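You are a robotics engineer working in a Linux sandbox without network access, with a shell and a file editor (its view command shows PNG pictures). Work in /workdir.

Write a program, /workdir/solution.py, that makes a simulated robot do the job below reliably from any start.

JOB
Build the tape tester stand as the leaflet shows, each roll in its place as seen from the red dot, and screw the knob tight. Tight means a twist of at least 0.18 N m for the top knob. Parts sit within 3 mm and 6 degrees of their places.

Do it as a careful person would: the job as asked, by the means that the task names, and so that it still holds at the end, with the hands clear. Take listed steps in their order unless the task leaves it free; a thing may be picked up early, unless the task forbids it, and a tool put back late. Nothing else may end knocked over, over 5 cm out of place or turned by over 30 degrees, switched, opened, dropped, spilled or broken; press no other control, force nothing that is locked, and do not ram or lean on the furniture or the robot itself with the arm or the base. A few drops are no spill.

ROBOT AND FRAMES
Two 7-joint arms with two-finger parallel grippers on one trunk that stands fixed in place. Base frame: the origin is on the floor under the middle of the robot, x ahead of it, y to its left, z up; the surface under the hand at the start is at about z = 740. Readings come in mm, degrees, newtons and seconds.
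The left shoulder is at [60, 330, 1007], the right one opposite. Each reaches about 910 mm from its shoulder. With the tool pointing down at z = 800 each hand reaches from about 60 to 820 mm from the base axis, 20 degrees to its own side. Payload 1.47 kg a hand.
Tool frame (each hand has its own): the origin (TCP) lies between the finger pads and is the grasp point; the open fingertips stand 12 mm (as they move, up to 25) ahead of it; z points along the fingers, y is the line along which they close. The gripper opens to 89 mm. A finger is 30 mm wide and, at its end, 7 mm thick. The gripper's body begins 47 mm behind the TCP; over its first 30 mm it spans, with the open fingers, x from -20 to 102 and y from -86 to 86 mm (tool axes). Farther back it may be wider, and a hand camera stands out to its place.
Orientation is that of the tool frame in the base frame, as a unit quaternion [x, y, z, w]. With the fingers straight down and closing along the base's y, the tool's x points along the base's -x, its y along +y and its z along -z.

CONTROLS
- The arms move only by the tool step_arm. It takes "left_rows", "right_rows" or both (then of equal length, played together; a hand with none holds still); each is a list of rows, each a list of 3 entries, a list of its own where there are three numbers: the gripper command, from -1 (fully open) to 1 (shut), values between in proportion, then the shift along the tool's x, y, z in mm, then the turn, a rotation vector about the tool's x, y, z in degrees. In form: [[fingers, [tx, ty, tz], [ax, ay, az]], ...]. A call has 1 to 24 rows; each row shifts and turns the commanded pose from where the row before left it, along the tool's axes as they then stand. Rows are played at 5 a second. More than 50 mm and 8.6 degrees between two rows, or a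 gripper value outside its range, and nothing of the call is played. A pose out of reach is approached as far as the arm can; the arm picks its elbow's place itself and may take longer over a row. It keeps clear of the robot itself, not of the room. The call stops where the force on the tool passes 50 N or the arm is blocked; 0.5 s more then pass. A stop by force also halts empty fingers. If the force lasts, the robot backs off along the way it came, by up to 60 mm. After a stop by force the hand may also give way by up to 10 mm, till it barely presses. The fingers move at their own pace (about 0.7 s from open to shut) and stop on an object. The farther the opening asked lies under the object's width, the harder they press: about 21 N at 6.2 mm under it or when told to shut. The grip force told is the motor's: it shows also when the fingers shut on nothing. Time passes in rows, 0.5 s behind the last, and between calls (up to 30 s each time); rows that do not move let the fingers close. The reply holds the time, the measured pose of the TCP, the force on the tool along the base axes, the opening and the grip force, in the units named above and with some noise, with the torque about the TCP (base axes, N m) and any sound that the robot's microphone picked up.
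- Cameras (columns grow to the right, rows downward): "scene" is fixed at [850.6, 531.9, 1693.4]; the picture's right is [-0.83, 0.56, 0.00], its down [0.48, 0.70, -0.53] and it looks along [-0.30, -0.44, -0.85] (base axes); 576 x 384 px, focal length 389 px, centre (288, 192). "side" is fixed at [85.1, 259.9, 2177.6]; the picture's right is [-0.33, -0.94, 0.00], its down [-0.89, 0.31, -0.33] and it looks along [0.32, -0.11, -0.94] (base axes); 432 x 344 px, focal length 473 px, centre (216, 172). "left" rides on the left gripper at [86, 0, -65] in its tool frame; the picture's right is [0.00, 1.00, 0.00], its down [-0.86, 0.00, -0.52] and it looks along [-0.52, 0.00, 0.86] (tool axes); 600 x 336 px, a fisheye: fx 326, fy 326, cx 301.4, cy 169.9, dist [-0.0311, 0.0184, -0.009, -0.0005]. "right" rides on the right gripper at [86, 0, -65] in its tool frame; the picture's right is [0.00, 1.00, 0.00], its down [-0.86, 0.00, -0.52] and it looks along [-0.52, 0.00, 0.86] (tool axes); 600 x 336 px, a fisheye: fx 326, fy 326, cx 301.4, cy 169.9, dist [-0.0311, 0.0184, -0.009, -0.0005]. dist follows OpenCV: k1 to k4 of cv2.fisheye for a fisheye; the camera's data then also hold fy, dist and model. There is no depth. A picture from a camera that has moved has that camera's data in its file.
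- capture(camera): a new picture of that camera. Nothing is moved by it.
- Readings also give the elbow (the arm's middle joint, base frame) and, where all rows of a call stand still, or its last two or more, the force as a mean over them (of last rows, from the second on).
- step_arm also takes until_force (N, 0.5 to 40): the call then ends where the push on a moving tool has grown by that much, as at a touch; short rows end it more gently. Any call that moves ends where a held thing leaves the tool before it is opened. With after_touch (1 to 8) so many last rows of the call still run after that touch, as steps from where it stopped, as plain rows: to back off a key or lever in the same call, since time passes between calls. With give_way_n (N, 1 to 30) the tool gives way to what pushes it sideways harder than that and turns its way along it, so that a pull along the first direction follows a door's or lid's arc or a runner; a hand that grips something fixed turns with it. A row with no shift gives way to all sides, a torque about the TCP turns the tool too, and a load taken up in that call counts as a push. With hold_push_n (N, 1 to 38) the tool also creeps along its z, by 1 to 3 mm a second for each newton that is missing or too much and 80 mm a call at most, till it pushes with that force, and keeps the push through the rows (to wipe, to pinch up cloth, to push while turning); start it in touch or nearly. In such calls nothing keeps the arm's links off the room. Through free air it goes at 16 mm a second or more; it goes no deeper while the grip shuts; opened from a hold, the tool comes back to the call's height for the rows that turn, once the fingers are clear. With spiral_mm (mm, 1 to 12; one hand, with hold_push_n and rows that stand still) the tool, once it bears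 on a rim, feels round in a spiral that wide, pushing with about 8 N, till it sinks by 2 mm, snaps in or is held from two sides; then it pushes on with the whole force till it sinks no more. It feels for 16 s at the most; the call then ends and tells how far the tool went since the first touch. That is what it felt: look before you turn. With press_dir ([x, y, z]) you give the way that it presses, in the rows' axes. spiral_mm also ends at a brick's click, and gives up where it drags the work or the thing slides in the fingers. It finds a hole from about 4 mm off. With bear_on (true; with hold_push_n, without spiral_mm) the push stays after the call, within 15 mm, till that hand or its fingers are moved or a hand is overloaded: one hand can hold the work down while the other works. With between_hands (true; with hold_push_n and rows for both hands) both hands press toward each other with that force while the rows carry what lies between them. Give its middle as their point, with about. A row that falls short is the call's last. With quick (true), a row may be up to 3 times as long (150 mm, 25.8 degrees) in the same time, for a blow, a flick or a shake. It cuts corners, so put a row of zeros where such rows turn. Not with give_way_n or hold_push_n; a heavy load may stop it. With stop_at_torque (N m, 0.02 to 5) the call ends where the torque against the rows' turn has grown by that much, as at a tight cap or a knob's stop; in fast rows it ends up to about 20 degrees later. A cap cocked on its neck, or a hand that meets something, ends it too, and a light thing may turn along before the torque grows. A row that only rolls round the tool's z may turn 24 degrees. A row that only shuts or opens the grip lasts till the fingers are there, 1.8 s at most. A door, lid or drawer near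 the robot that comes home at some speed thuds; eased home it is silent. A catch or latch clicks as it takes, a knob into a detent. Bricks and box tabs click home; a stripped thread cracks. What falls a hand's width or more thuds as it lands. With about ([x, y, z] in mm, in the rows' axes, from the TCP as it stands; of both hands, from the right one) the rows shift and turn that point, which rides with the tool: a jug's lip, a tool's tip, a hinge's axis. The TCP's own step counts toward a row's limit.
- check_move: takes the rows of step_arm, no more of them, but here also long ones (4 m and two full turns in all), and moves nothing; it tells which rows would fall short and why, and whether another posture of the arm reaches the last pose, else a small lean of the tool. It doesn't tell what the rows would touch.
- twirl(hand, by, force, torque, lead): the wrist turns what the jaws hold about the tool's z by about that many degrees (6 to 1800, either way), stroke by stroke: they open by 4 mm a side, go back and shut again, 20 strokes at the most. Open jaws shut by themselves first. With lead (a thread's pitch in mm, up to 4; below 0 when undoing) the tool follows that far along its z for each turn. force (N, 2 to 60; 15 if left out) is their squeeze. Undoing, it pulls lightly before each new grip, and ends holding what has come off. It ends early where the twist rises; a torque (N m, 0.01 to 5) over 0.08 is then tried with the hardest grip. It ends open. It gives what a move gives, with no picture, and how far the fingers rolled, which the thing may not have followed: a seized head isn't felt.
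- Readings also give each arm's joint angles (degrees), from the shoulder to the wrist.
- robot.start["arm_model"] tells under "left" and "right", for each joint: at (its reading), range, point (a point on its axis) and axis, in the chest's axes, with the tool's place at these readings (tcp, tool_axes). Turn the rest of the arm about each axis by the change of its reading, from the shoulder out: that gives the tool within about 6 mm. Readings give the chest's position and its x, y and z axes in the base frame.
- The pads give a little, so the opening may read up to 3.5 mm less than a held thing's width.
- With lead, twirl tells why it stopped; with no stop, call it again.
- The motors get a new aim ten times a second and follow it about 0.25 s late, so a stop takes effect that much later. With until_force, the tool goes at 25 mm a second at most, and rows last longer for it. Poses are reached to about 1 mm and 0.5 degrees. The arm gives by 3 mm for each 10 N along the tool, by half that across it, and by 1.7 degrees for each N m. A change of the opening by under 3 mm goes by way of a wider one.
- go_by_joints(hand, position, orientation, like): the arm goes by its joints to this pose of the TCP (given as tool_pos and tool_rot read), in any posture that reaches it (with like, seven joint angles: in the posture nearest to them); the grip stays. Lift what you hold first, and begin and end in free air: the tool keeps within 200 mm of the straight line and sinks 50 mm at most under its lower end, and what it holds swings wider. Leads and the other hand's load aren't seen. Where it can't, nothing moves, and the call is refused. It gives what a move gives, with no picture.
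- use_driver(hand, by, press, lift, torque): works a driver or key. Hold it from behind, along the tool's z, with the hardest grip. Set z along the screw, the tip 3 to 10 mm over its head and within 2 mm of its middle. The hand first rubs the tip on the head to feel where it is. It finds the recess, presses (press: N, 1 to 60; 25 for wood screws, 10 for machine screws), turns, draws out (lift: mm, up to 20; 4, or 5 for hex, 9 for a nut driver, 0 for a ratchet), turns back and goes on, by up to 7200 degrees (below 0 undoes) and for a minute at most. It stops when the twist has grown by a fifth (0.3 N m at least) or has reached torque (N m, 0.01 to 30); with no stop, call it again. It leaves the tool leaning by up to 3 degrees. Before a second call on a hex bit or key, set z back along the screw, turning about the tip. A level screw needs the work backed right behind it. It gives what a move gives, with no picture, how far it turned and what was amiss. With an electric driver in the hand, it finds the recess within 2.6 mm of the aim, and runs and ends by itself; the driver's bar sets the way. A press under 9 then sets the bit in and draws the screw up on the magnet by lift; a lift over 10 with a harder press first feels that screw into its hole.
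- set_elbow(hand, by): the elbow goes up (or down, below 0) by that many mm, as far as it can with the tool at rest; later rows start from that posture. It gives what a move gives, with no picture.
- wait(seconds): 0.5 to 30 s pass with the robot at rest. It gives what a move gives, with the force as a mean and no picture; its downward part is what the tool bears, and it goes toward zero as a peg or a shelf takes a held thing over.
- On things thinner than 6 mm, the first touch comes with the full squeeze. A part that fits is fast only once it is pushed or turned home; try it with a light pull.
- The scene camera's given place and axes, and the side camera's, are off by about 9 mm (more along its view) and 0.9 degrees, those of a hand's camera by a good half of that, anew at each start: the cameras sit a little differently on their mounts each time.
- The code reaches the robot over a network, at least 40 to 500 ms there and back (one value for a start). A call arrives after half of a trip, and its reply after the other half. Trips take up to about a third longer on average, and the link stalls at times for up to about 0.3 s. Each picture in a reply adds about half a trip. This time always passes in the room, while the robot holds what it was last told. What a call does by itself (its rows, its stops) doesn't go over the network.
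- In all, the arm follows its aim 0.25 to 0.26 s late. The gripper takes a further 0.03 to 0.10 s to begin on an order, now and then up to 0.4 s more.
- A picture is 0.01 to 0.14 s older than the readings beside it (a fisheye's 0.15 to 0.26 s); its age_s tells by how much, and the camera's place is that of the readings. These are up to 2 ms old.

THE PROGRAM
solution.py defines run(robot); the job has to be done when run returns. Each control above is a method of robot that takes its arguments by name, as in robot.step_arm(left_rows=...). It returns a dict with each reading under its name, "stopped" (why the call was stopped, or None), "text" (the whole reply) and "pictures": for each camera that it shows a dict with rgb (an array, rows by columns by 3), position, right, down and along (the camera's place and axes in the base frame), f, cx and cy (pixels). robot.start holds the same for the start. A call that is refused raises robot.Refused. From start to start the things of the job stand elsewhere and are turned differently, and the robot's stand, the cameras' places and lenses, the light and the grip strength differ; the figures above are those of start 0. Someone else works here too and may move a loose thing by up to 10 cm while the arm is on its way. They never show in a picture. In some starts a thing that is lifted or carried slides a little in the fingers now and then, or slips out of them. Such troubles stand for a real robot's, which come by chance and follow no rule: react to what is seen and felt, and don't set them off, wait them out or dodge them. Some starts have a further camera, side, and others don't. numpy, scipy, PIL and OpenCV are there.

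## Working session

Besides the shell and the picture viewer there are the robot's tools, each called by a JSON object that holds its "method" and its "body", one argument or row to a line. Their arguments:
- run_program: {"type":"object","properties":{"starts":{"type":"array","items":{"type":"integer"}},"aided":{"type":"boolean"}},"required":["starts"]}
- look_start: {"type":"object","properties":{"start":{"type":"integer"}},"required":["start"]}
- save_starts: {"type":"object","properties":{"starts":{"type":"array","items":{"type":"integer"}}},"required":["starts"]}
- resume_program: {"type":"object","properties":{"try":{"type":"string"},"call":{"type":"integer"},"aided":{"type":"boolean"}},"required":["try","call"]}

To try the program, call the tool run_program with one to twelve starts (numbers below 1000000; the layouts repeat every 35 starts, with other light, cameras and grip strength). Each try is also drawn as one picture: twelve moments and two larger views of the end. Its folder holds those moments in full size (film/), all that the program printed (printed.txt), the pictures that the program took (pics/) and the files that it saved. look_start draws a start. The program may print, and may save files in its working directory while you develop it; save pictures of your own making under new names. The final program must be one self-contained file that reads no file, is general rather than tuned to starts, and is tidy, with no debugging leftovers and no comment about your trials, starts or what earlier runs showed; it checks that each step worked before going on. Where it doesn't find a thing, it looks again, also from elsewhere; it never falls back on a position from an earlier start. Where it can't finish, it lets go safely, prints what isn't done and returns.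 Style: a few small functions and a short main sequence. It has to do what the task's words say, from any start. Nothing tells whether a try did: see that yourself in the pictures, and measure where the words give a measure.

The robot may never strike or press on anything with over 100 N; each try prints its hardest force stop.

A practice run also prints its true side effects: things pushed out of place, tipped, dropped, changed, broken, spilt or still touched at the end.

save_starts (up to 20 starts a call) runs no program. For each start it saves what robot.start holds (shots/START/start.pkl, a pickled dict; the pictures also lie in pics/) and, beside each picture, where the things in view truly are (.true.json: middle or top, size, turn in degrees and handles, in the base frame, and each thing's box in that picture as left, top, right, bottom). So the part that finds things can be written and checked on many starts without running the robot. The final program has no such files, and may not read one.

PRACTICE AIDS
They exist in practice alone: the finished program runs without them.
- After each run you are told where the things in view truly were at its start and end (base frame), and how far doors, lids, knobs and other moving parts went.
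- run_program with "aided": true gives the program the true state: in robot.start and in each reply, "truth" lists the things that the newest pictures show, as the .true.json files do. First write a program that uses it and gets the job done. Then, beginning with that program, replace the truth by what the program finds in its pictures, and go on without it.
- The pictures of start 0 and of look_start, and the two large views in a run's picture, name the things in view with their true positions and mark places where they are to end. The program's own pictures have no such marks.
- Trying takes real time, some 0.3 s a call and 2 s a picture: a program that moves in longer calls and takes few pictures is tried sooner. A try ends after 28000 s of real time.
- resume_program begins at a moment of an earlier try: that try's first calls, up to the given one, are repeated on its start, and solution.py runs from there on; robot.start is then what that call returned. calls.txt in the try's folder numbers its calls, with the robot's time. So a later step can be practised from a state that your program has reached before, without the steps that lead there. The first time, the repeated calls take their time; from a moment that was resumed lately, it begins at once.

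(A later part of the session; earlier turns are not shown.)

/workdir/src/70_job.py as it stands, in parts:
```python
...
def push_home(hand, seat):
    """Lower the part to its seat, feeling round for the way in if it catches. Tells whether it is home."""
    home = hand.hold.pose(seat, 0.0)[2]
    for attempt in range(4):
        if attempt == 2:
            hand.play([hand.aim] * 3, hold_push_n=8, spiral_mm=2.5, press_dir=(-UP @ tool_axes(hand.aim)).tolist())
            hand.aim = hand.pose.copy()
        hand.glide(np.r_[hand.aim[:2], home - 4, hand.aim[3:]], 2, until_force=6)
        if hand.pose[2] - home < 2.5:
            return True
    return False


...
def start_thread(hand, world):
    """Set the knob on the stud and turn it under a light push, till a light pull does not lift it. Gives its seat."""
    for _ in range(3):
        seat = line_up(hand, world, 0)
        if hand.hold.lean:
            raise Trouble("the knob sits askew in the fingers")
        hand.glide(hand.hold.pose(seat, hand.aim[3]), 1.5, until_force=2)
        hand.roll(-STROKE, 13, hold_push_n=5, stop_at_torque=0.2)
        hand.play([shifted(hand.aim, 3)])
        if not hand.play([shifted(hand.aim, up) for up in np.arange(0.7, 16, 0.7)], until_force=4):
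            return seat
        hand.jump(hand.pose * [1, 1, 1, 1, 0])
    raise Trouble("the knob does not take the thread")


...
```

{"method": "run_program", "body": {
  "starts": [6,7,8,9,10,11,12,13,14,15,16,17]
}}

```text
start 6: the program ran to its end; ended at 1350 s after 771 calls; force stops 0; side effects: none; picture: runs/020_start6/film.png
truly, at the start (base frame, mm): tester stand foot middle [586.0, -27.0, 817.0], turned -91.0 degrees; wooden peg middle [624.0, 391.0, 759.0], turned -137.0 degrees; red tester roll middle [655.0, -457.0, 750.0], turned -2.0 degrees; wooden peg middle [604.0, 94.0, 759.0], turned -95.0 degrees; yellow tester roll middle [648.0, -181.0, 754.0], turned 171.0 degrees; wooden peg middle [682.0, 351.0, 759.0], turned -33.0 degrees; green tester roll middle [760.0, -360.0, 754.0], turned -94.0 degrees; wooden peg middle [705.0, -31.0, 759.0], turned 141.0 degrees; blue tester roll middle [757.0, -267.0, 754.0], turned -104.0 degrees; round shelf middle [755.0, 88.0, 765.0], turned -90.0 degrees; wooden peg middle [769.0, 232.0, 763.0], turned 101.0 degrees; pink tester roll middle [641.0, -319.0, 754.0], turned -179.0 degrees; wooden peg middle [506.0, 317.0, 759.0], turned -160.0 degrees; orange tester roll middle [451.0, -396.0, 750.0], turned 141.0 degrees; wooden peg middle [904.0, 223.0, 759.0], turned 156.0 degrees; teal tester roll middle [613.0, -247.0, 754.0], turned 103.0 degrees
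truly, at the end (base frame, mm): tester stand foot middle [496.0, -7.0, 817.0], turned -89.0 degrees; wooden peg middle [465.0, -38.0, 858.0], turned -158.0 degrees; red tester roll middle [460.0, 28.0, 774.0], turned 37.0 degrees; wooden peg middle [532.0, 30.0, 773.0], turned 155.0 degrees; yellow tester roll middle [462.0, -43.0, 774.0], turned -109.0 degrees; wooden peg middle [527.0, 24.0, 858.0], turned 67.0 degrees; green tester roll middle [532.0, -43.0, 774.0], turned 66.0 degrees; wooden peg middle [532.0, -43.0, 773.0], turned -100.0 degrees; blue tester roll middle [531.0, 29.0, 774.0], turned 126.0 degrees; round shelf middle [496.0, -7.0, 859.0], turned -89.0 degrees; wooden peg middle [461.0, -43.0, 773.0], turned 93.0 degrees; pink tester roll middle [465.0, 24.0, 859.0], turned 1.0 degrees; wooden peg middle [528.0, -38.0, 858.0], turned -170.0 degrees; orange tester roll middle [465.0, -38.0, 859.0], turned 160.0 degrees; wooden peg middle [465.0, 23.0, 858.0], turned 105.0 degrees; teal tester roll middle [529.0, -37.0, 859.0], turned 113.0 degrees
trouble: the foot is not where it was
trouble: no hand can get at the peg
trouble: no hand can get at the peg
trouble: no hand can get at the peg
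trouble: no hand can get at the peg
trouble: no hand can get at the peg
trouble: no hand can get at the peg
The stand is built and the knob is tight.

start 7: the program ran to its end; ended at 1383 s after 804 calls; force stops 0; side effects: none; picture: runs/020_start7/film.png
truly, at the start (base frame, mm): tester stand foot middle [559.0, -45.0, 817.0], turned -90.0 degrees; wooden peg middle [612.0, 387.0, 759.0], turned 131.0 degrees; red tester roll middle [717.0, -465.0, 750.0], turned 27.0 degrees; wooden peg middle [411.0, 170.0, 759.0], turned -150.0 degrees; yellow tester roll middle [687.0, -289.0, 754.0], turned 28.0 degrees; wooden peg middle [492.0, 71.0, 759.0], turned 8.0 degrees; green tester roll middle [691.0, -115.0, 750.0], turned 33.0 degrees; wooden peg middle [500.0, 341.0, 759.0], turned -67.0 degrees; blue tester roll middle [681.0, -38.0, 750.0], turned 167.0 degrees; round shelf middle [699.0, 75.0, 765.0], turned -90.0 degrees; wooden peg middle [582.0, 242.0, 763.0], turned -62.0 degrees; pink tester roll middle [595.0, -313.0, 754.0], turned -139.0 degrees; wooden peg middle [698.0, 293.0, 763.0], turned -165.0 degrees; orange tester roll middle [832.0, -321.0, 750.0], turned -65.0 degrees; wooden peg middle [434.0, 280.0, 759.0], turned 35.0 degrees; teal tester roll middle [435.0, -312.0, 750.0], turned -105.0 degrees
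truly, at the end (base frame, mm): tester stand foot middle [561.0, -43.0, 817.0], turned -92.0 degrees; wooden peg middle [595.0, -80.0, 773.0], turned -159.0 degrees; wooden peg middle [526.0, -5.0, 773.0], turned 99.0 degrees; yellow tester roll middle [524.0, -77.0, 774.0], turned 67.0 degrees; wooden peg middle [598.0, -8.0, 773.0], turned 7.0 degrees; green tester roll middle [595.0, -80.0, 774.0], turned 81.0 degrees; wooden peg middle [592.0, -75.0, 858.0], turned 160.0 degrees; blue tester roll middle [599.0, -9.0, 774.0], turned 75.0 degrees; round shelf middle [561.0, -43.0, 859.0], turned -91.0 degrees; wooden peg middle [524.0, -77.0, 773.0], turned -103.0 degrees; pink tester roll middle [531.0, -12.0, 859.0], turned -142.0 degrees; wooden peg middle [593.0, -12.0, 858.0], turned 143.0 degrees; orange tester roll middle [530.0, -73.0, 859.0], turned -48.0 degrees; wooden peg middle [530.0, -74.0, 858.0], turned 72.0 degrees; teal tester roll middle [593.0, -75.0, 859.0], turned -78.0 degrees; wooden peg middle [530.0, -12.0, 858.0], turned 73.0 degrees
trouble: the hand met something on its way
trouble: go_by_joints was refused: it found no way there; nothing moved
trouble: the peg is not where it was
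trouble: the hand met something on its way
trouble: go_by_joints was refused: it found no way there; nothing moved
trouble: the hand met something on its way
The stand is built and the knob is tight.

start 8: the program ran to its end; ended at 1220 s after 658 calls; force stops 0; side effects: none; picture: runs/020_start8/film.png
truly, at the start (base frame, mm): tester stand foot middle [440.0, 124.0, 817.0], turned 174.0 degrees; wooden peg middle [705.0, 342.0, 763.0], turned -174.0 degrees; red tester roll middle [653.0, -412.0, 750.0], turned -173.0 degrees; wooden peg middle [608.0, 418.0, 759.0], turned -131.0 degrees; yellow tester roll middle [476.0, -274.0, 750.0], turned 43.0 degrees; wooden peg middle [580.0, 248.0, 763.0], turned -165.0 degrees; green tester roll middle [615.0, -32.0, 750.0], turned -46.0 degrees; wooden peg middle [778.0, 425.0, 759.0], turned 146.0 degrees; blue tester roll middle [714.0, 15.0, 750.0], turned -90.0 degrees; round shelf middle [679.0, 130.0, 765.0], turned -90.0 degrees; wooden peg middle [807.0, 317.0, 759.0], turned 55.0 degrees; pink tester roll middle [521.0, -430.0, 750.0], turned -177.0 degrees; wooden peg middle [599.0, 307.0, 763.0], turned -14.0 degrees; orange tester roll middle [370.0, -85.0, 750.0], turned -85.0 degrees; wooden peg middle [662.0, 265.0, 763.0], turned -90.0 degrees; teal tester roll middle [685.0, -238.0, 754.0], turned -29.0 degrees
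truly, at the end (base frame, mm): tester stand foot middle [440.0, 125.0, 817.0], turned 174.0 degrees; wooden peg middle [473.0, 154.0, 858.0], turned 147.0 degrees; red tester roll middle [479.0, 158.0, 774.0], turned 27.0 degrees; wooden peg middle [468.0, 92.0, 858.0], turned -150.0 degrees; yellow tester roll middle [409.0, 166.0, 774.0], turned 83.0 degrees; wooden peg middle [407.0, 97.0, 858.0], turned 128.0 degrees; green tester roll middle [402.0, 94.0, 774.0], turned -37.0 degrees; wooden peg middle [480.0, 157.0, 773.0], turned 68.0 degrees; blue tester roll middle [472.0, 86.0, 774.0], turned 10.0 degrees; round shelf middle [440.0, 125.0, 859.0], turned -95.0 degrees; wooden peg middle [472.0, 85.0, 773.0], turned 135.0 degrees; pink tester roll middle [473.0, 154.0, 859.0], turned -77.0 degrees; wooden peg middle [409.0, 165.0, 773.0], turned -145.0 degrees; orange tester roll middle [413.0, 157.0, 859.0], turned -43.0 degrees; wooden peg middle [401.0, 93.0, 773.0], turned -10.0 degrees; teal tester roll middle [406.0, 98.0, 859.0], turned 51.0 degrees
trouble: the green is not where it was
The stand is built and the knob is tight.

start 9: the program ran to its end; ended at 1096 s after 633 calls; force stops 0; side effects: none; picture: runs/020_start9/film.png
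truly, at the start (base frame, mm): tester stand foot middle [417.0, 107.0, 817.0], turned -178.0 degrees; wooden peg middle [584.0, 425.0, 763.0], turned -120.0 degrees; red tester roll middle [588.0, 131.0, 750.0], turned -130.0 degrees; wooden peg middle [695.0, 537.0, 759.0], turned 179.0 degrees; yellow tester roll middle [593.0, -161.0, 754.0], turned 178.0 degrees; wooden peg middle [722.0, 477.0, 759.0], turned 18.0 degrees; green tester roll middle [625.0, 33.0, 750.0], turned -9.0 degrees; wooden peg middle [725.0, 113.0, 759.0], turned 152.0 degrees; blue tester roll middle [560.0, -84.0, 754.0], turned 155.0 degrees; round shelf middle [708.0, 236.0, 765.0], turned -91.0 degrees; wooden peg middle [543.0, 498.0, 759.0], turned 155.0 degrees; pink tester roll middle [390.0, -192.0, 750.0], turned 8.0 degrees; wooden peg middle [514.0, 295.0, 759.0], turned -93.0 degrees; orange tester roll middle [689.0, -198.0, 754.0], turned -39.0 degrees; wooden peg middle [693.0, 347.0, 763.0], turned 100.0 degrees; teal tester roll middle [544.0, 44.0, 750.0], turned 45.0 degrees
truly, at the end (base frame, mm): tester stand foot middle [417.0, 108.0, 817.0], turned -180.0 degrees; wooden peg middle [381.0, 144.0, 773.0], turned 99.0 degrees; red tester roll middle [453.0, 144.0, 774.0], turned -160.0 degrees; wooden peg middle [453.0, 73.0, 773.0], turned -91.0 degrees; yellow tester roll middle [381.0, 144.0, 774.0], turned 158.0 degrees; wooden peg middle [447.0, 140.0, 858.0], turned 139.0 degrees; green tester roll middle [382.0, 72.0, 774.0], turned -9.0 degrees; wooden peg middle [381.0, 72.0, 773.0], turned -157.0 degrees; blue tester roll middle [453.0, 74.0, 774.0], turned -106.0 degrees; round shelf middle [417.0, 108.0, 859.0], turned -89.0 degrees; wooden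 peg middle [385.0, 139.0, 858.0], turned 16.0 degrees; pink tester roll middle [447.0, 141.0, 859.0], turned -32.0 degrees; wooden peg middle [386.0, 77.0, 858.0], turned -114.0 degrees; orange tester roll middle [386.0, 139.0, 859.0], turned -38.0 degrees; wooden peg middle [448.0, 77.0, 858.0], turned 130.0 degrees; teal tester roll middle [386.0, 77.0, 859.0], turned 66.0 degrees
trouble: the foot or the leaflet is not in sight
The stand is built and the knob is tight.

start 10: the program ran to its end; ended at 1220 s after 700 calls; force stops 0; side effects: none; picture: runs/020_start10/film.png
truly, at the start (base frame, mm): tester stand foot middle [536.0, -2.0, 817.0], turned -82.0 degrees; wooden peg middle [704.0, 417.0, 759.0], turned 88.0 degrees; red tester roll middle [726.0, -60.0, 750.0], turned 154.0 degrees; wooden peg middle [810.0, 292.0, 759.0], turned 162.0 degrees; yellow tester roll middle [459.0, -385.0, 750.0], turned -46.0 degrees; wooden peg middle [332.0, 248.0, 759.0], turned -89.0 degrees; green tester roll middle [601.0, -221.0, 754.0], turned -135.0 degrees; wooden peg middle [605.0, 417.0, 759.0], turned 108.0 degrees; blue tester roll middle [339.0, -90.0, 750.0], turned -39.0 degrees; round shelf middle [699.0, 142.0, 765.0], turned -90.0 degrees; wooden peg middle [450.0, 213.0, 759.0], turned 33.0 degrees; pink tester roll middle [568.0, -446.0, 750.0], turned 120.0 degrees; wooden peg middle [639.0, 246.0, 763.0], turned 36.0 degrees; orange tester roll middle [695.0, -230.0, 754.0], turned 2.0 degrees; wooden peg middle [583.0, 132.0, 759.0], turned 153.0 degrees; teal tester roll middle [705.0, -310.0, 754.0], turned -130.0 degrees
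truly, at the end (base frame, mm): tester stand foot middle [537.0, 0.0, 817.0], turned -83.0 degrees; wooden peg middle [506.0, -40.0, 773.0], turned 47.0 degrees; red tester roll middle [499.0, 31.0, 774.0], turned 113.0 degrees; wooden peg middle [504.0, 28.0, 858.0], turned -158.0 degrees; yellow tester roll middle [507.0, -39.0, 774.0], turned 103.0 degrees; wooden peg middle [510.0, -34.0, 858.0], turned -63.0 degrees; green tester roll middle [578.0, -29.0, 774.0], turned -86.0 degrees; wooden peg middle [568.0, 41.0, 773.0], turned 67.0 degrees; blue tester roll middle [568.0, 41.0, 774.0], turned 130.0 degrees; round shelf middle [537.0, 0.0, 859.0], turned -84.0 degrees; wooden peg middle [497.0, 31.0, 773.0], turned 20.0 degrees; pink tester roll middle [505.0, 28.0, 859.0], turned 139.0 degrees; wooden peg middle [571.0, -27.0, 858.0], turned -77.0 degrees; orange tester roll middle [511.0, -35.0, 859.0], turned 51.0 degrees; wooden peg middle [578.0, -30.0, 773.0], turned -137.0 degrees; teal tester roll middle [572.0, -27.0, 859.0], turned -111.0 degrees
trouble: go_by_joints was refused: it found no way there; nothing moved
trouble: the purple is not where it was
The stand is built and the knob is tight.

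start 11: the program ran to its end; ended at 1053 s after 602 calls; force stops 0; side effects: none; picture: runs/020_start11/film.png
truly, at the start (base frame, mm): tester stand foot middle [454.0, 12.0, 817.0], turned -65.0 degrees; wooden peg middle [534.0, 156.0, 759.0], turned -95.0 degrees; red tester roll middle [597.0, -240.0, 754.0], turned 21.0 degrees; wooden peg middle [566.0, 413.0, 759.0], turned -23.0 degrees; yellow tester roll middle [477.0, -394.0, 750.0], turned -151.0 degrees; wooden peg middle [365.0, 322.0, 759.0], turned -109.0 degrees; green tester roll middle [710.0, -11.0, 750.0], turned -57.0 degrees; wooden peg middle [669.0, 253.0, 763.0], turned 38.0 degrees; blue tester roll middle [730.0, -299.0, 754.0], turned 118.0 degrees; round shelf middle [690.0, 126.0, 765.0], turned -87.0 degrees; wooden peg middle [545.0, 206.0, 759.0], turned 48.0 degrees; pink tester roll middle [474.0, -287.0, 750.0], turned 110.0 degrees; wooden peg middle [401.0, 247.0, 759.0], turned 11.0 degrees; orange tester roll middle [687.0, -209.0, 754.0], turned -105.0 degrees; wooden peg middle [614.0, 281.0, 763.0], turned 157.0 degrees; teal tester roll middle [630.0, 10.0, 750.0], turned 76.0 degrees
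truly, at the end (base frame, mm): tester stand foot middle [457.0, 13.0, 817.0], turned -69.0 degrees; wooden peg middle [475.0, 52.0, 858.0], turned -121.0 degrees; red tester roll middle [412.0, 35.0, 774.0], turned -33.0 degrees; wooden peg middle [411.0, 34.0, 773.0], turned 32.0 degrees; yellow tester roll middle [436.0, -32.0, 774.0], turned 15.0 degrees; wooden peg middle [439.0, -27.0, 858.0], turned -94.0 degrees; green tester roll middle [504.0, -9.0, 774.0], turned 49.0 degrees; wooden peg middle [478.0, 59.0, 773.0], turned 24.0 degrees; blue tester roll middle [478.0, 60.0, 774.0], turned 74.0 degrees; round shelf middle [457.0, 13.0, 859.0], turned -70.0 degrees; wooden peg middle [417.0, 31.0, 858.0], turned -56.0 degrees; pink tester roll middle [417.0, 31.0, 859.0], turned 25.0 degrees; wooden peg middle [496.0, -5.0, 858.0], turned -34.0 degrees; orange tester roll middle [439.0, -26.0, 859.0], turned -89.0 degrees; wooden peg middle [436.0, -33.0, 773.0], turned -138.0 degrees; teal tester roll middle [497.0, -5.0, 859.0], turned 2.0 degrees
The stand is built and the knob is tight.

start 12: the program ran to its end; ended at 1282 s after 714 calls; force stops 0; side effects: none; picture: runs/020_start12/film.png
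truly, at the start (base frame, mm): tester stand foot middle [469.0, 187.0, 817.0], turned -126.0 degrees; wooden peg middle [653.0, 523.0, 759.0], turned 146.0 degrees; red tester roll middle [725.0, -195.0, 754.0], turned 46.0 degrees; wooden peg middle [375.0, 373.0, 759.0], turned -117.0 degrees; yellow tester roll middle [440.0, -107.0, 750.0], turned 80.0 degrees; wooden peg middle [680.0, 89.0, 759.0], turned 26.0 degrees; green tester roll middle [703.0, -79.0, 754.0], turned 82.0 degrees; wooden peg middle [578.0, 404.0, 763.0], turned -162.0 degrees; blue tester roll middle [575.0, -355.0, 750.0], turned 43.0 degrees; round shelf middle [697.0, 226.0, 765.0], turned -82.0 degrees; wooden peg middle [500.0, 550.0, 759.0], turned 62.0 degrees; pink tester roll middle [458.0, 25.0, 750.0], turned 66.0 degrees; wooden peg middle [632.0, 425.0, 763.0], turned -56.0 degrees; orange tester roll middle [534.0, 34.0, 750.0], turned -14.0 degrees; wooden peg middle [555.0, 542.0, 759.0], turned 32.0 degrees; teal tester roll middle [546.0, -217.0, 754.0], turned -93.0 degrees
truly, at the end (base frame, mm): tester stand foot middle [469.0, 187.0, 817.0], turned -126.0 degrees; wooden peg middle [519.0, 196.0, 773.0], turned 46.0 degrees; red tester roll middle [461.0, 236.0, 774.0], turned 25.0 degrees; wooden peg middle [477.0, 144.0, 858.0], turned -97.0 degrees; yellow tester roll middle [420.0, 179.0, 774.0], turned 120.0 degrees; wooden peg middle [478.0, 137.0, 773.0], turned 129.0 degrees; green tester roll middle [478.0, 138.0, 774.0], turned 173.0 degrees; wooden peg middle [462.0, 231.0, 858.0], turned 167.0 degrees; blue tester roll middle [519.0, 196.0, 774.0], turned -128.0 degrees; round shelf middle [469.0, 187.0, 859.0], turned -36.0 degrees; wooden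 peg middle [513.0, 194.0, 858.0], turned 99.0 degrees; pink tester roll middle [462.0, 231.0, 859.0], turned 72.0 degrees; wooden peg middle [419.0, 179.0, 773.0], turned -55.0 degrees; orange tester roll middle [426.0, 180.0, 859.0], turned -24.0 degrees; wooden peg middle [460.0, 237.0, 773.0], turned -7.0 degrees; teal tester roll middle [477.0, 143.0, 859.0], turned -73.0 degrees
trouble: the knob has left the fingers
trouble: no knob is in sight
trouble: the knob is not where it was
trouble: the knob is not where it was
trouble: no knob is in sight
trouble: the knob is not where it was
trouble: the knob has left the fingers
Not done: knob

start 13: the program ran to its end; ended at 1571 s after 792 calls; force stops 0; side effects: none; picture: runs/020_start13/film.png
truly, at the start (base frame, mm): tester stand foot middle [546.0, 25.0, 817.0], turned -106.0 degrees; wooden peg middle [540.0, 316.0, 759.0], turned 165.0 degrees; red tester roll middle [517.0, -114.0, 750.0], turned -85.0 degrees; wooden peg middle [467.0, 193.0, 759.0], turned 50.0 degrees; yellow tester roll middle [728.0, -430.0, 750.0], turned 132.0 degrees; wooden peg middle [514.0, 415.0, 759.0], turned -58.0 degrees; green tester roll middle [631.0, -167.0, 754.0], turned 169.0 degrees; wooden peg middle [795.0, -20.0, 759.0], turned 13.0 degrees; blue tester roll middle [777.0, -320.0, 754.0], turned 56.0 degrees; round shelf middle [739.0, 115.0, 765.0], turned -86.0 degrees; wooden peg middle [846.0, 388.0, 759.0], turned -24.0 degrees; pink tester roll middle [501.0, -221.0, 750.0], turned -54.0 degrees; wooden peg middle [761.0, 416.0, 759.0], turned -157.0 degrees; orange tester roll middle [612.0, -242.0, 754.0], turned -49.0 degrees; wooden peg middle [538.0, 159.0, 759.0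], turned -157.0 degrees; teal tester roll middle [752.0, -228.0, 754.0], turned -103.0 degrees
truly, at the end (base frame, mm): tester stand foot middle [546.0, 26.0, 817.0], turned -106.0 degrees; wooden peg middle [526.0, 63.0, 858.0], turned 156.0 degrees; red tester roll middle [522.0, 70.0, 774.0], turned 175.0 degrees; wooden peg middle [585.0, 47.0, 858.0], turned 141.0 degrees; yellow tester roll middle [504.0, 1.0, 774.0], turned 103.0 degrees; wooden peg middle [509.0, 4.0, 858.0], turned -99.0 degrees; green tester roll middle [572.0, -18.0, 774.0], turned -171.0 degrees; wooden peg middle [591.0, 51.0, 773.0], turned -68.0 degrees; blue tester roll middle [591.0, 50.0, 774.0], turned -84.0 degrees; round shelf middle [547.0, 25.0, 859.0], turned -106.0 degrees; wooden peg middle [572.0, -18.0, 773.0], turned 56.0 degrees; pink tester roll middle [525.0, 64.0, 859.0], turned 107.0 degrees; wooden peg middle [503.0, 1.0, 773.0], turned 173.0 degrees; orange tester roll middle [509.0, 4.0, 859.0], turned -9.0 degrees; wooden peg middle [522.0, 70.0, 773.0], turned 162.0 degrees; teal tester roll middle [569.0, -13.0, 859.0], turned -122.0 degrees
trouble: the foot or the leaflet is not in sight
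trouble: the peg is not where it was
trouble: the peg is not where it was
trouble: the peg is not where it was
trouble: no orange is in sight
trouble: no purple is in sight
trouble: no purple is in sight
The stand is built and the knob is tight.

start 14: the program ran to its end; ended at 1012 s after 581 calls; force stops 0; side effects: none; picture: runs/020_start14/film.png
truly, at the start (base frame, mm): tester stand foot middle [505.0, -22.0, 817.0], turned 55.0 degrees; wooden peg middle [494.0, 179.0, 759.0], turned -3.0 degrees; red tester roll middle [761.0, -301.0, 754.0], turned 155.0 degrees; wooden peg middle [490.0, 123.0, 759.0], turned -91.0 degrees; yellow tester roll middle [525.0, -413.0, 750.0], turned 174.0 degrees; wooden peg middle [548.0, 339.0, 759.0], turned 154.0 degrees; green tester roll middle [668.0, -460.0, 750.0], turned 171.0 degrees; wooden peg middle [605.0, 363.0, 759.0], turned -153.0 degrees; blue tester roll middle [771.0, -376.0, 754.0], turned 165.0 degrees; round shelf middle [734.0, 87.0, 765.0], turned -88.0 degrees; wooden peg middle [660.0, 267.0, 763.0], turned -54.0 degrees; pink tester roll middle [458.0, -193.0, 750.0], turned -94.0 degrees; wooden peg middle [692.0, 362.0, 759.0], turned -13.0 degrees; orange tester roll middle [758.0, -211.0, 754.0], turned -150.0 degrees; wooden peg middle [762.0, 263.0, 763.0], turned -78.0 degrees; teal tester roll middle [631.0, -285.0, 754.0], turned 10.0 degrees
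truly, at the end (base frame, mm): tester stand foot middle [505.0, -22.0, 817.0], turned 55.0 degrees; wooden peg middle [548.0, -14.0, 858.0], turned -72.0 degrees; red tester roll middle [515.0, -72.0, 774.0], turned -104.0 degrees; wooden peg middle [521.0, 78.0, 759.0], turned -94.0 degrees; yellow tester roll middle [555.0, -11.0, 774.0], turned -76.0 degrees; wooden peg middle [462.0, -31.0, 858.0], turned -156.0 degrees; green tester roll middle [496.0, 27.0, 774.0], turned -179.0 degrees; wooden peg middle [497.0, 20.0, 858.0], turned 88.0 degrees; blue tester roll middle [456.0, -31.0, 774.0], turned -160.0 degrees; round shelf middle [505.0, -22.0, 859.0], turned -124.0 degrees; wooden peg middle [495.0, 27.0, 773.0], turned -84.0 degrees; pink tester roll middle [458.0, -193.0, 750.0], turned -94.0 degrees; wooden peg middle [514.0, -72.0, 773.0], turned 7.0 degrees; orange tester roll middle [758.0, -211.0, 754.0], turned -150.0 degrees; wooden peg middle [555.0, -13.0, 773.0], turned 139.0 degrees; teal tester roll middle [631.0, -285.0, 754.0], turned 10.0 degrees
trouble: no red is in sight
trouble: the peg is not where it was
trouble: the peg is not where it was
trouble: no peg is in sight
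trouble: no peg is in sight
trouble: no peg is in sight
trouble: the peg is not where it was
trouble: no peg is in sight
trouble: no peg is in sight
Not done: peg, orange, teal, purple, pink, knob

start 15: the program ran to its end; ended at 1595 s after 716 calls; force stops 0; side effects: none; picture: runs/020_start15/film.png
truly, at the start (base frame, mm): tester stand foot middle [405.0, 11.0, 817.0], turned 119.0 degrees; wooden peg middle [742.0, 307.0, 763.0], turned -78.0 degrees; red tester roll middle [377.0, -162.0, 750.0], turned 64.0 degrees; wooden peg middle [468.0, 225.0, 759.0], turned 24.0 degrees; yellow tester roll middle [725.0, -287.0, 754.0], turned 164.0 degrees; wooden peg middle [690.0, 334.0, 763.0], turned 58.0 degrees; green tester roll middle [570.0, -240.0, 754.0], turned 89.0 degrees; wooden peg middle [457.0, 343.0, 759.0], turned -106.0 degrees; blue tester roll middle [459.0, -369.0, 750.0], turned -100.0 degrees; round shelf middle [693.0, 131.0, 765.0], turned -88.0 degrees; wooden peg middle [642.0, 433.0, 759.0], turned 85.0 degrees; pink tester roll middle [638.0, -237.0, 754.0], turned -137.0 degrees; wooden peg middle [550.0, 106.0, 759.0], turned -43.0 degrees; orange tester roll middle [586.0, 12.0, 750.0], turned -117.0 degrees; wooden peg middle [742.0, 0.0, 759.0], turned 12.0 degrees; teal tester roll middle [670.0, 5.0, 750.0], turned 17.0 degrees
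truly, at the end (base frame, mm): tester stand foot middle [408.0, 13.0, 817.0], turned 119.0 degrees; wooden peg middle [395.0, -29.0, 858.0], turned -138.0 degrees; red tester roll middle [456.0, 0.0, 774.0], turned -134.0 degrees; wooden peg middle [366.0, 25.0, 858.0], turned -5.0 degrees; yellow tester roll middle [423.0, 61.0, 774.0], turned 95.0 degrees; wooden peg middle [450.0, 0.0, 858.0], turned -120.0 degrees; green tester roll middle [360.0, 28.0, 774.0], turned 130.0 degrees; wooden peg middle [420.0, 55.0, 858.0], turned -86.0 degrees; blue tester roll middle [394.0, -36.0, 774.0], turned 51.0 degrees; round shelf middle [408.0, 13.0, 859.0], turned -61.0 degrees; wooden peg middle [394.0, -35.0, 773.0], turned 65.0 degrees; pink tester roll middle [451.0, 1.0, 859.0], turned 153.0 degrees; wooden peg middle [457.0, -1.0, 773.0], turned 139.0 degrees; orange tester roll middle [420.0, 54.0, 859.0], turned -137.0 degrees; wooden peg middle [359.0, 28.0, 773.0], turned 63.0 degrees; teal tester roll middle [366.0, 25.0, 859.0], turned 7.0 degrees
trouble: the peg does not go in
The stand is built and the knob is tight.

start 16: the program ran to its end; ended at 1280 s after 718 calls; force stops 0; side effects: none; picture: runs/020_start16/film.png
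truly, at the start (base frame, mm): tester stand foot middle [508.0, -100.0, 817.0], turned -80.0 degrees; wooden peg middle [460.0, 75.0, 759.0], turned 74.0 degrees; red tester roll middle [685.0, -169.0, 750.0], turned -89.0 degrees; wooden peg middle [447.0, 132.0, 759.0], turned -23.0 degrees; yellow tester roll middle [350.0, -301.0, 750.0], turned -179.0 degrees; wooden peg middle [692.0, 176.0, 763.0], turned -143.0 degrees; green tester roll middle [471.0, -488.0, 750.0], turned 116.0 degrees; wooden peg middle [552.0, 279.0, 759.0], turned -124.0 degrees; blue tester roll middle [738.0, -93.0, 750.0], turned 90.0 degrees; round shelf middle [699.0, 25.0, 765.0], turned -90.0 degrees; wooden peg middle [863.0, 230.0, 759.0], turned -138.0 degrees; pink tester roll middle [571.0, -427.0, 754.0], turned -100.0 degrees; wooden peg middle [493.0, 26.0, 759.0], turned 89.0 degrees; orange tester roll middle [696.0, -407.0, 754.0], turned 84.0 degrees; wooden peg middle [725.0, 329.0, 759.0], turned 101.0 degrees; teal tester roll middle [617.0, -356.0, 754.0], turned 47.0 degrees
truly, at the end (base frame, mm): tester stand foot middle [507.0, -98.0, 817.0], turned 144.0 degrees; wooden peg middle [557.0, -91.0, 773.0], turned -112.0 degrees; red tester roll middle [556.0, -92.0, 774.0], turned 67.0 degrees; wooden peg middle [514.0, -148.0, 773.0], turned 31.0 degrees; yellow tester roll middle [499.0, -49.0, 774.0], turned 46.0 degrees; wooden peg middle [499.0, -49.0, 773.0], turned 128.0 degrees; green tester roll middle [458.0, -105.0, 774.0], turned 60.0 degrees; wooden peg middle [550.0, -91.0, 858.0], turned 171.0 degrees; blue tester roll middle [515.0, -147.0, 774.0], turned -135.0 degrees; round shelf middle [507.0, -98.0, 859.0], turned 143.0 degrees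; wooden peg middle [514.0, -141.0, 858.0], turned -3.0 degrees; pink tester roll middle [550.0, -90.0, 859.0], turned 175.0 degrees; wooden peg middle [463.0, -104.0, 858.0], turned -18.0 degrees; orange tester roll middle [502.0, -55.0, 859.0], turned 48.0 degrees; wooden peg middle [501.0, -55.0, 858.0], turned -65.0 degrees; teal tester roll middle [465.0, -104.0, 859.0], turned -149.0 degrees
trouble: the hand met something on its way
trouble: the hand met something on its way
The stand is built and the knob is tight.

start 17: the program ran to its end; ended at 1164 s after 676 calls; force stops 0; side effects: none; picture: runs/020_start17/film.png
truly, at the start (base frame, mm): tester stand foot middle [495.0, 165.0, 817.0], turned -148.0 degrees; wooden peg middle [508.0, 476.0, 759.0], turned 20.0 degrees; red tester roll middle [373.0, -24.0, 750.0], turned 121.0 degrees; wooden peg middle [600.0, 558.0, 759.0], turned -119.0 degrees; yellow tester roll middle [422.0, -199.0, 750.0], turned 115.0 degrees; wooden peg middle [491.0, 406.0, 759.0], turned 4.0 degrees; green tester roll middle [634.0, -61.0, 754.0], turned 60.0 degrees; wooden peg middle [684.0, 432.0, 763.0], turned 164.0 degrees; blue tester roll middle [708.0, -114.0, 754.0], turned 59.0 degrees; round shelf middle [693.0, 209.0, 765.0], turned 94.0 degrees; wooden peg middle [438.0, 313.0, 759.0], turned -145.0 degrees; pink tester roll middle [554.0, -174.0, 754.0], turned 77.0 degrees; wooden peg middle [662.0, 76.0, 759.0], turned -170.0 degrees; orange tester roll middle [498.0, -284.0, 750.0], turned 88.0 degrees; wooden peg middle [619.0, 406.0, 763.0], turned 138.0 degrees; teal tester roll middle [469.0, -11.0, 750.0], turned 179.0 degrees
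truly, at the end (base frame, mm): tester stand foot middle [496.0, 164.0, 817.0], turned -148.0 degrees; wooden peg middle [485.0, 121.0, 858.0], turned -1.0 degrees; red tester roll middle [508.0, 213.0, 774.0], turned 50.0 degrees; wooden peg middle [508.0, 213.0, 773.0], turned -160.0 degrees; yellow tester roll middle [447.0, 176.0, 774.0], turned 174.0 degrees; wooden peg middle [506.0, 207.0, 858.0], turned -47.0 degrees; green tester roll middle [484.0, 115.0, 774.0], turned 110.0 degrees; wooden peg middle [545.0, 153.0, 773.0], turned -36.0 degrees; blue tester roll middle [545.0, 154.0, 774.0], turned -162.0 degrees; round shelf middle [496.0, 164.0, 859.0], turned 121.0 degrees; wooden peg middle [454.0, 175.0, 858.0], turned -105.0 degrees; pink tester roll middle [507.0, 208.0, 859.0], turned 167.0 degrees; wooden peg middle [484.0, 115.0, 773.0], turned -150.0 degrees; orange tester roll middle [454.0, 175.0, 859.0], turned 37.0 degrees; wooden peg middle [446.0, 176.0, 773.0], turned 118.0 degrees; teal tester roll middle [486.0, 122.0, 859.0], turned -92.0 degrees
trouble: no pink is in sight
trouble: no pink is in sight
The stand is built and the knob is tight.
```

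```bash
cd /workdir; cp src/90_dev.py /tmp/; cat > dev/sumr.sh <<'EOF'
#!/bin/bash
# sumr.sh RUN : one line of troubles per start
for d in /workdir/runs/$1*; do echo "== $(basename $d) grip $(grep -m1 -o "w 2[56][0-9.]*/[123][0-9.]*" $d/log.txt | cut -d/ -f2) spirals $(grep -c spiral_mm $d/log.txt) $(grep END $d/log.txt)"; awk '/^STEP/{s=$2" "$3" r"$5} /^(TROUBLE|SLID|MOVED)|heard/{t=$0; if (t ~ /heard/) {sub(/.*heard/,"heard",t)}; printf "  %d[%s] %s;", NR, s, substr(t,1,48)} END{print ""}' $d/log.txt | sed 's/TROUBLE //g'; done
EOF
chmod +x dev/sumr.sh; dev/sumr.sh 020; du -sh runs; df -h /workdir | tail -1
```

```text
== 020_start10 grip 28.0 spirals 1 END real 1151 cpu 72
  467[peg 3 r0] go_by_joints was refused: it found no wa;  604[purple 2 r0] the purple is not where it was;
== 020_start11 grip 27.7 spirals 2 END real 1039 cpu 57

== 020_start12 grip 27.7 spirals 0 END real 1106 cpu 93
  129[peg 1 r0] SLID 2.9595502352230247 Hold(kind='peg', offset=;  464[peg 2 r0] SLID 3.4865172185841526 Hold(kind='peg', offset=;  632[pink 3 r0] SLID 3.2120599554789253 Hold(kind='roll', offset;  652[knob 0 r0] the knob has left the fingers;  672[knob 0 r1] no knob is in sight;  697[knob 0 r2] the knob is not where it was;  724[knob 0 r3] the knob is not where it was;  743[knob 0 r4] no knob is in sight;  768[knob 0 r5] the knob is not where it was;  804[knob 0 r6] the knob has left the fingers;  806[knob 0 r6] it did not work out;  808[knob 0 r6] the hand met something on its way up;
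== 020_start13 grip 24.8 spirals 0 END real 1315 cpu 106
  13[] the foot or the leaflet is not in sight;  387[peg 0 r0] the peg is not where it was;  485[peg 2 r0] the peg is not where it was;  515[peg 2 r1] the peg is not where it was;  599[orange 0 r0] no orange is in sight;  688[purple 2 r0] no purple is in sight;  707[purple 2 r1] no purple is in sight;
== 020_start14 grip 27.1 spirals 1 END real 964 cpu 99
  77[peg 0 r0] SLID 2.7344980926658926 Hold(kind='peg', offset=;  289[red 3 r0] no red is in sight;  410[peg 1 r0] the peg is not where it was;  509[peg 3 r0] the peg is not where it was;  528[peg 3 r1] no peg is in sight;  546[peg 3 r2] no peg is in sight;  564[peg 3 r3] no peg is in sight;  593[peg 3 r4] the peg is not where it was;  612[peg 3 r5] no peg is in sight;  630[peg 3 r6] no peg is in sight;  631[peg 3 r6] it did not work out;
== 020_start15 grip 28.3 spirals 4 END real 1356 cpu 69
  496[peg 3 r0] MOVED stand 3.370546992152101;  502[peg 3 r0] SLID 4.952513660105591 Hold(kind='peg', offset=a;  532[peg 3 r0] the peg does not go in;  557[peg 3 r1] MOVED stand 3.500469882198068;  678[purple 2 r0] SLID 3.067493882866847 Hold(kind='roll', offset=;
== 020_start16 grip 24.7 spirals 2 END real 1217 cpu 78
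  115[peg 1 r0] SLID 3.4056426847409713 Hold(kind='peg', offset=;  119[peg 1 r0] the hand met something on its way;  164[peg 1 r1] SLID 3.824494040102868 Hold(kind='peg', offset=a;  168[peg 1 r1] the hand met something on its way;
== 020_start17 grip 28.0 spirals 1 END real 1099 cpu 69
  392[peg 0 r0] SLID 2.2215624606292175 Hold(kind='peg', offset=;  599[pink 3 r0] no pink is in sight;  618[pink 3 r1] no pink is in sight;
== 020_start6 grip 27.6 spirals 1 END real 1245 cpu 103
  29[] the foot is not where it was;  491[peg 3 r0] no hand can get at the peg;  510[peg 3 r1] no hand can get at the peg;  528[peg 3 r2] no hand can get at the peg;  546[peg 3 r3] no hand can get at the peg;  564[peg 3 r4] no hand can get at the peg;  582[peg 3 r5] no hand can get at the peg;
== 020_start7 grip 27.9 spirals 1 END real 1299 cpu 96
  118[peg 1 r0] the hand met something on its way;  130[peg 1 r1] go_by_joints was refused: it found no wa;  157[peg 1 r2] the peg is not where it was;  199[peg 1 r3] the hand met something on its way;  211[peg 1 r4] go_by_joints was refused: it found no wa;  253[peg 1 r5] the hand met something on its way;
== 020_start8 grip 27.6 spirals 0 END real 1148 cpu 65
  251[green 1 r0] the green is not where it was;
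== 020_start9 grip 28.1 spirals 1 END real 1037 cpu 64
  13[] the foot or the leaflet is not in sight;  461[peg 2 r0] SLID 2.990671147842219 Hold(kind='peg', offset=a;
2.0G	runs
/dev/vda        252G  3.5G   78G   5% /
```

```bash
cd /workdir && grep -n "stop_at_torque" runs/020_start16/log.txt | sed 's/hold_push_n/p/; s/stop_at_torque/t/; s/(.*hand): the torque.*//' | cut -c1-190 | tail -9; for n in 6 7 8 9 10 11 13 15 17; do echo "-- $n: $(grep -c stop_at_torque runs/020_start$n/log.txt)  $(grep "stop_at_torque" runs/020_start$n/log.txt | tail -3 | sed -E 's/.*stop_at_torque.: ([0-9.]+).*T \[.*, (.*)\] ?(stopped in row [0-9]+)?.*/\1 T\2 \3;/' | tr '\n' ' ') $(grep 'fit.*screw_knob' runs/020_start$n/log.txt | sed 's/.* d //')"; done; sed -n '108,120p;158,168p' runs/020_start16/log.txt | grep -v " wait " | cut -c1-180
```

```text
773:#669 1176.2 r step {'p': 4.960000000000001, 't': 0.15} at [ 505.6  -98.8  917.5 -122.4    0.3] e [-2.5  1.5  2.3] w 31.2/25.1 F [-7.7, -0.6, 7.3] T [0.12, 0.31, 0.1]  
778:#674 1189.1 r step {'p': 5.0200000000000005, 't': 0.15} at [ 509.4 -103.8  915.7 -123.    -0. ] e [ 1.3 -3.5  0.5] w 31.3/25.2 F [-2.0, -7.2, 7.4] T [-0.1, 0.06, 0.02]  
783:#679 1201.9 r step {'p': 5.04, 't': 0.15} at [ 511.1  -98.6  912.7 -122.4   -0.5] e [ 3.   1.7 -2.5] w 31.4/25.1 F [5.7, 1.6, 5.1] T [0.04, 0.02, 0.01]  
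788:#684 1213.9 r step {'p': 4.920000000000001, 't': 0.15} at [ 507.5 -102.5  916.4 -122.8    0.1] e [-0.6 -2.2  1.2] w 31.2/25.0 F [-3.1, -6.0, 6.5] T [0.04, 0.03, 0.01]  
793:#689 1225.8 r step {'p': 5.0, 't': 0.15} at [ 507.1 -102.4  914.6 -122.7    0.2] e [-1.  -2.1 -0.6] w 31.5/25.1 F [-2.9, -3.7, 4.3] T [0.0, 0.05, 0.03]  
798:#694 1237.3 r step {'p': 4.86, 't': 0.15} at [ 507.3 -101.1  914.6 -122.9    0.3] e [-0.8 -0.8 -0.6] w 31.2/24.7 F [-4.3, -5.3, 4.5] T [-0.04, 0.03, 0.01]  
803:#699 1249.2 r step {'p': 5.0200000000000005, 't': 0.15} at [506.1 -97.  913.6 -80.   -0.2] e [-2.   3.3 -1.6] w 30.9/24.6 F [0.3, -0.3, 1.0] T [0.01, 0.07, -0.05] stopped in row 19 
808:#704 1259.9 r step {'p': 7.872000000000001, 't': 0.24} at [509.3 -99.4 913.5 157.6  -0.1] e [ 1.2  0.9 -1.7] w 31.3/25.2 F [-0.6, 0.7, 0.9] T [0.01, 0.04, -0.11] stopped in row 11 
813:#709 1268.3 r step {'p': 8.032, 't': 0.32} at [509.8 -99.8 912.3 153.8  -0.2] e [ 1.7  0.5 -2.9] w 31.2/24.6 F [-0.4, -0.4, 6.3] T [0.0, 0.0, 0.24]  
-- 6: 10  0.15 T-0.1 stopped in row 6; 0.24 T-0.17 stopped in row 13; 0.32 T-0.09 stopped in row 6;  [-0.1   0.77  1.47  0.    0.    0.  ] q 0.84
-- 7: 10  0.15 T-0.03 stopped in row 8; 0.24 T0.01 stopped in row 6; 0.32 T0.16 ;  [-0.01  2.02  1.38  0.    0.    0.  ] q 0.81
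-- 8: 10  0.15 T-0.09 stopped in row 7; 0.24 T-0.07 stopped in row 7; 0.32 T-0.12 stopped in row 11;  [-0.46  0.42  0.35  0.    0.    0.  ] q 0.93
-- 9: 10  0.15 T-0.08 stopped in row 7; 0.24 T-0.07 stopped in row 6; 0.32 T-0.07 stopped in row 10;  [1.06 0.57 0.66 0.   0.   0.  ] q 0.69
-- 10: 10  0.15 T-0.09 stopped in row 7; 0.24 T-0.16 stopped in row 10; 0.32 T0.18 ;  [-1.47  1.16  1.88  0.    0.    0.  ] q 0.84
-- 11: 10  0.15 T-0.09 stopped in row 8; 0.24 T-0.14 stopped in row 3; 0.32 T0.14 ;  [1.52 1.15 1.46 0.   0.   0.  ] q 0.86
-- 13: 10  0.15 T-0.14 stopped in row 6; 0.24 T-0.08 stopped in row 3; 0.32 T0.03 ;  [-0.43  0.41  0.34  0.    0.    0.  ] q 0.74
-- 15: 10  0.15 T-0.13 stopped in row 6; 0.24 T-0.07 stopped in row 12; 0.32 T0.08 ;  [0.2  0.55 1.08 0.   0.   0.  ] q 0.85
-- 17: 10  0.15 T-0.03 stopped in row 6; 0.24 T-0.02 stopped in row 10; 0.32 T0.16 ;  [0.98 0.22 1.2  0.   0.   0.  ] q 0.81
#97 159.6 l step  at [725.1 327.4 827.2   0.   11.9] e [ 0.7 -1.4 -1.4] w 25.7/24.9 F [0.6, -0.3, -0.7]  
#98 162.2 l step  at [723.8 329.6 983.1   0.   11.9] e [-0.6  0.8 -1.9] w 25.7/25.5 F [-0.3, 0.2, -0.7]  
#99 164.4 l go_b  at [618.  114.8 985.1 -84.   11.9] e [-0. -0.  0.] w 25.7/24.7 F [-0.5, 0.5, -0.4]  
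#100 166.3 l go_b  at [ 512.9  -99.2  984.2 -170.1   12.1] e [-0. -0. -0.] w 25.7/24.8 F [0.2, -0.8, -0.1]  
   fit v21 check_hold [ 512.9  -98.7  943.1    0.4   -2.4 -205.6] d [ 0.01  0.28  0.82  0.43 -2.4   0.  ] q 0.96
   fit v21 check_hold [ 515.6  -98.2  941.8    0.9   -4.8 -205.6] d [ 2.74  0.78 -0.54  0.86 -4.82  0.  ] q 1.00
SLID 3.4056426847409713 Hold(kind='peg', offset=array([-8.66,  0.27, 41.28]), lean=np.float64(14.54289992350099), twist=np.float64(-35.7457389831543))
   fit v21 find_stand [ 508.  -100.2  740.     0.     0.   190.2] d [ 0.79 -0.01  0.    0.    0.    0.04] q 0.99
#103 168.8 l go_b  at [ 507.2  -88.6  984.7 -169.9   14.7] e [-0.  0. -0.] w 25.7/25.3 F [-0.9, 0.2, 0.6]  
#104 171.8 l step {'until_force': 4} at [ 520.1  -99.8  937.4 -169.9   14.7] e [-31.6  29.3 124.3] w 25.7/25.0 F [0.7, 0.5, 1.4] TOUCH 
TROUBLE the hand met something on its way
STEP peg 1 round 1 call 104
#146 244.5 l step  at [493.1  24.8 982.7 -60.   11.8] e [ 0.1 -0.4 -2.3] w 25.5/24.8 F [0.1, -0.1, -0.1]  
#147 246.4 l go_b  at [ 503.9  -37.8  985.2 -115.1   12.2] e [ 0. -0.  0.] w 25.5/24.3 F [-0.3, -0.2, 0.7]  
#148 248.2 l go_b  at [ 513.6 -100.   984.7 -170.    11.9] e [ 0. -0. -0.] w 25.5/25.0 F [-0.2, -0.1, -0.2]  
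   fit v30 check_hold [ 515.5  -99.2  943.3    0.5   -2.7 -501.9] d [ 0.01  0.28  1.15  0.49 -2.72  0.  ] q 0.90
   fit v30 check_hold [ 519.3  -98.5  942.2    1.4   -7.6 -501.9] d [ 3.82  1.    0.06  1.35 -7.55  0.  ] q 0.93
SLID 3.824494040102868 Hold(kind='peg', offset=array([-10.5 ,   0.27,  40.35]), lean=np.float64(14.640361688876844), twist=np.float64(-332.0126037597656))
   fit v30 find_stand [ 507.8 -100.1  740.     0.     0.   190.2] d [-0.51  0.43  0.    0.    0.    0.15] q 1.00
#151 250.7 l go_b  at [ 505.5  -88.7  985.2 -169.9   14.6] e [-0.  0.  0.] w 25.5/25.2 F [-0.6, 0.6, -1.5]  
#152 253.7 l step {'until_force': 4} at [ 517.9  -99.9  937.2 -169.9   14.6] e [-31.7  29.4 124.5] w 25.5/24.7 F [-0.2, 0.1, 0.0] TOUCH 
TROUBLE the hand met something on its way
```

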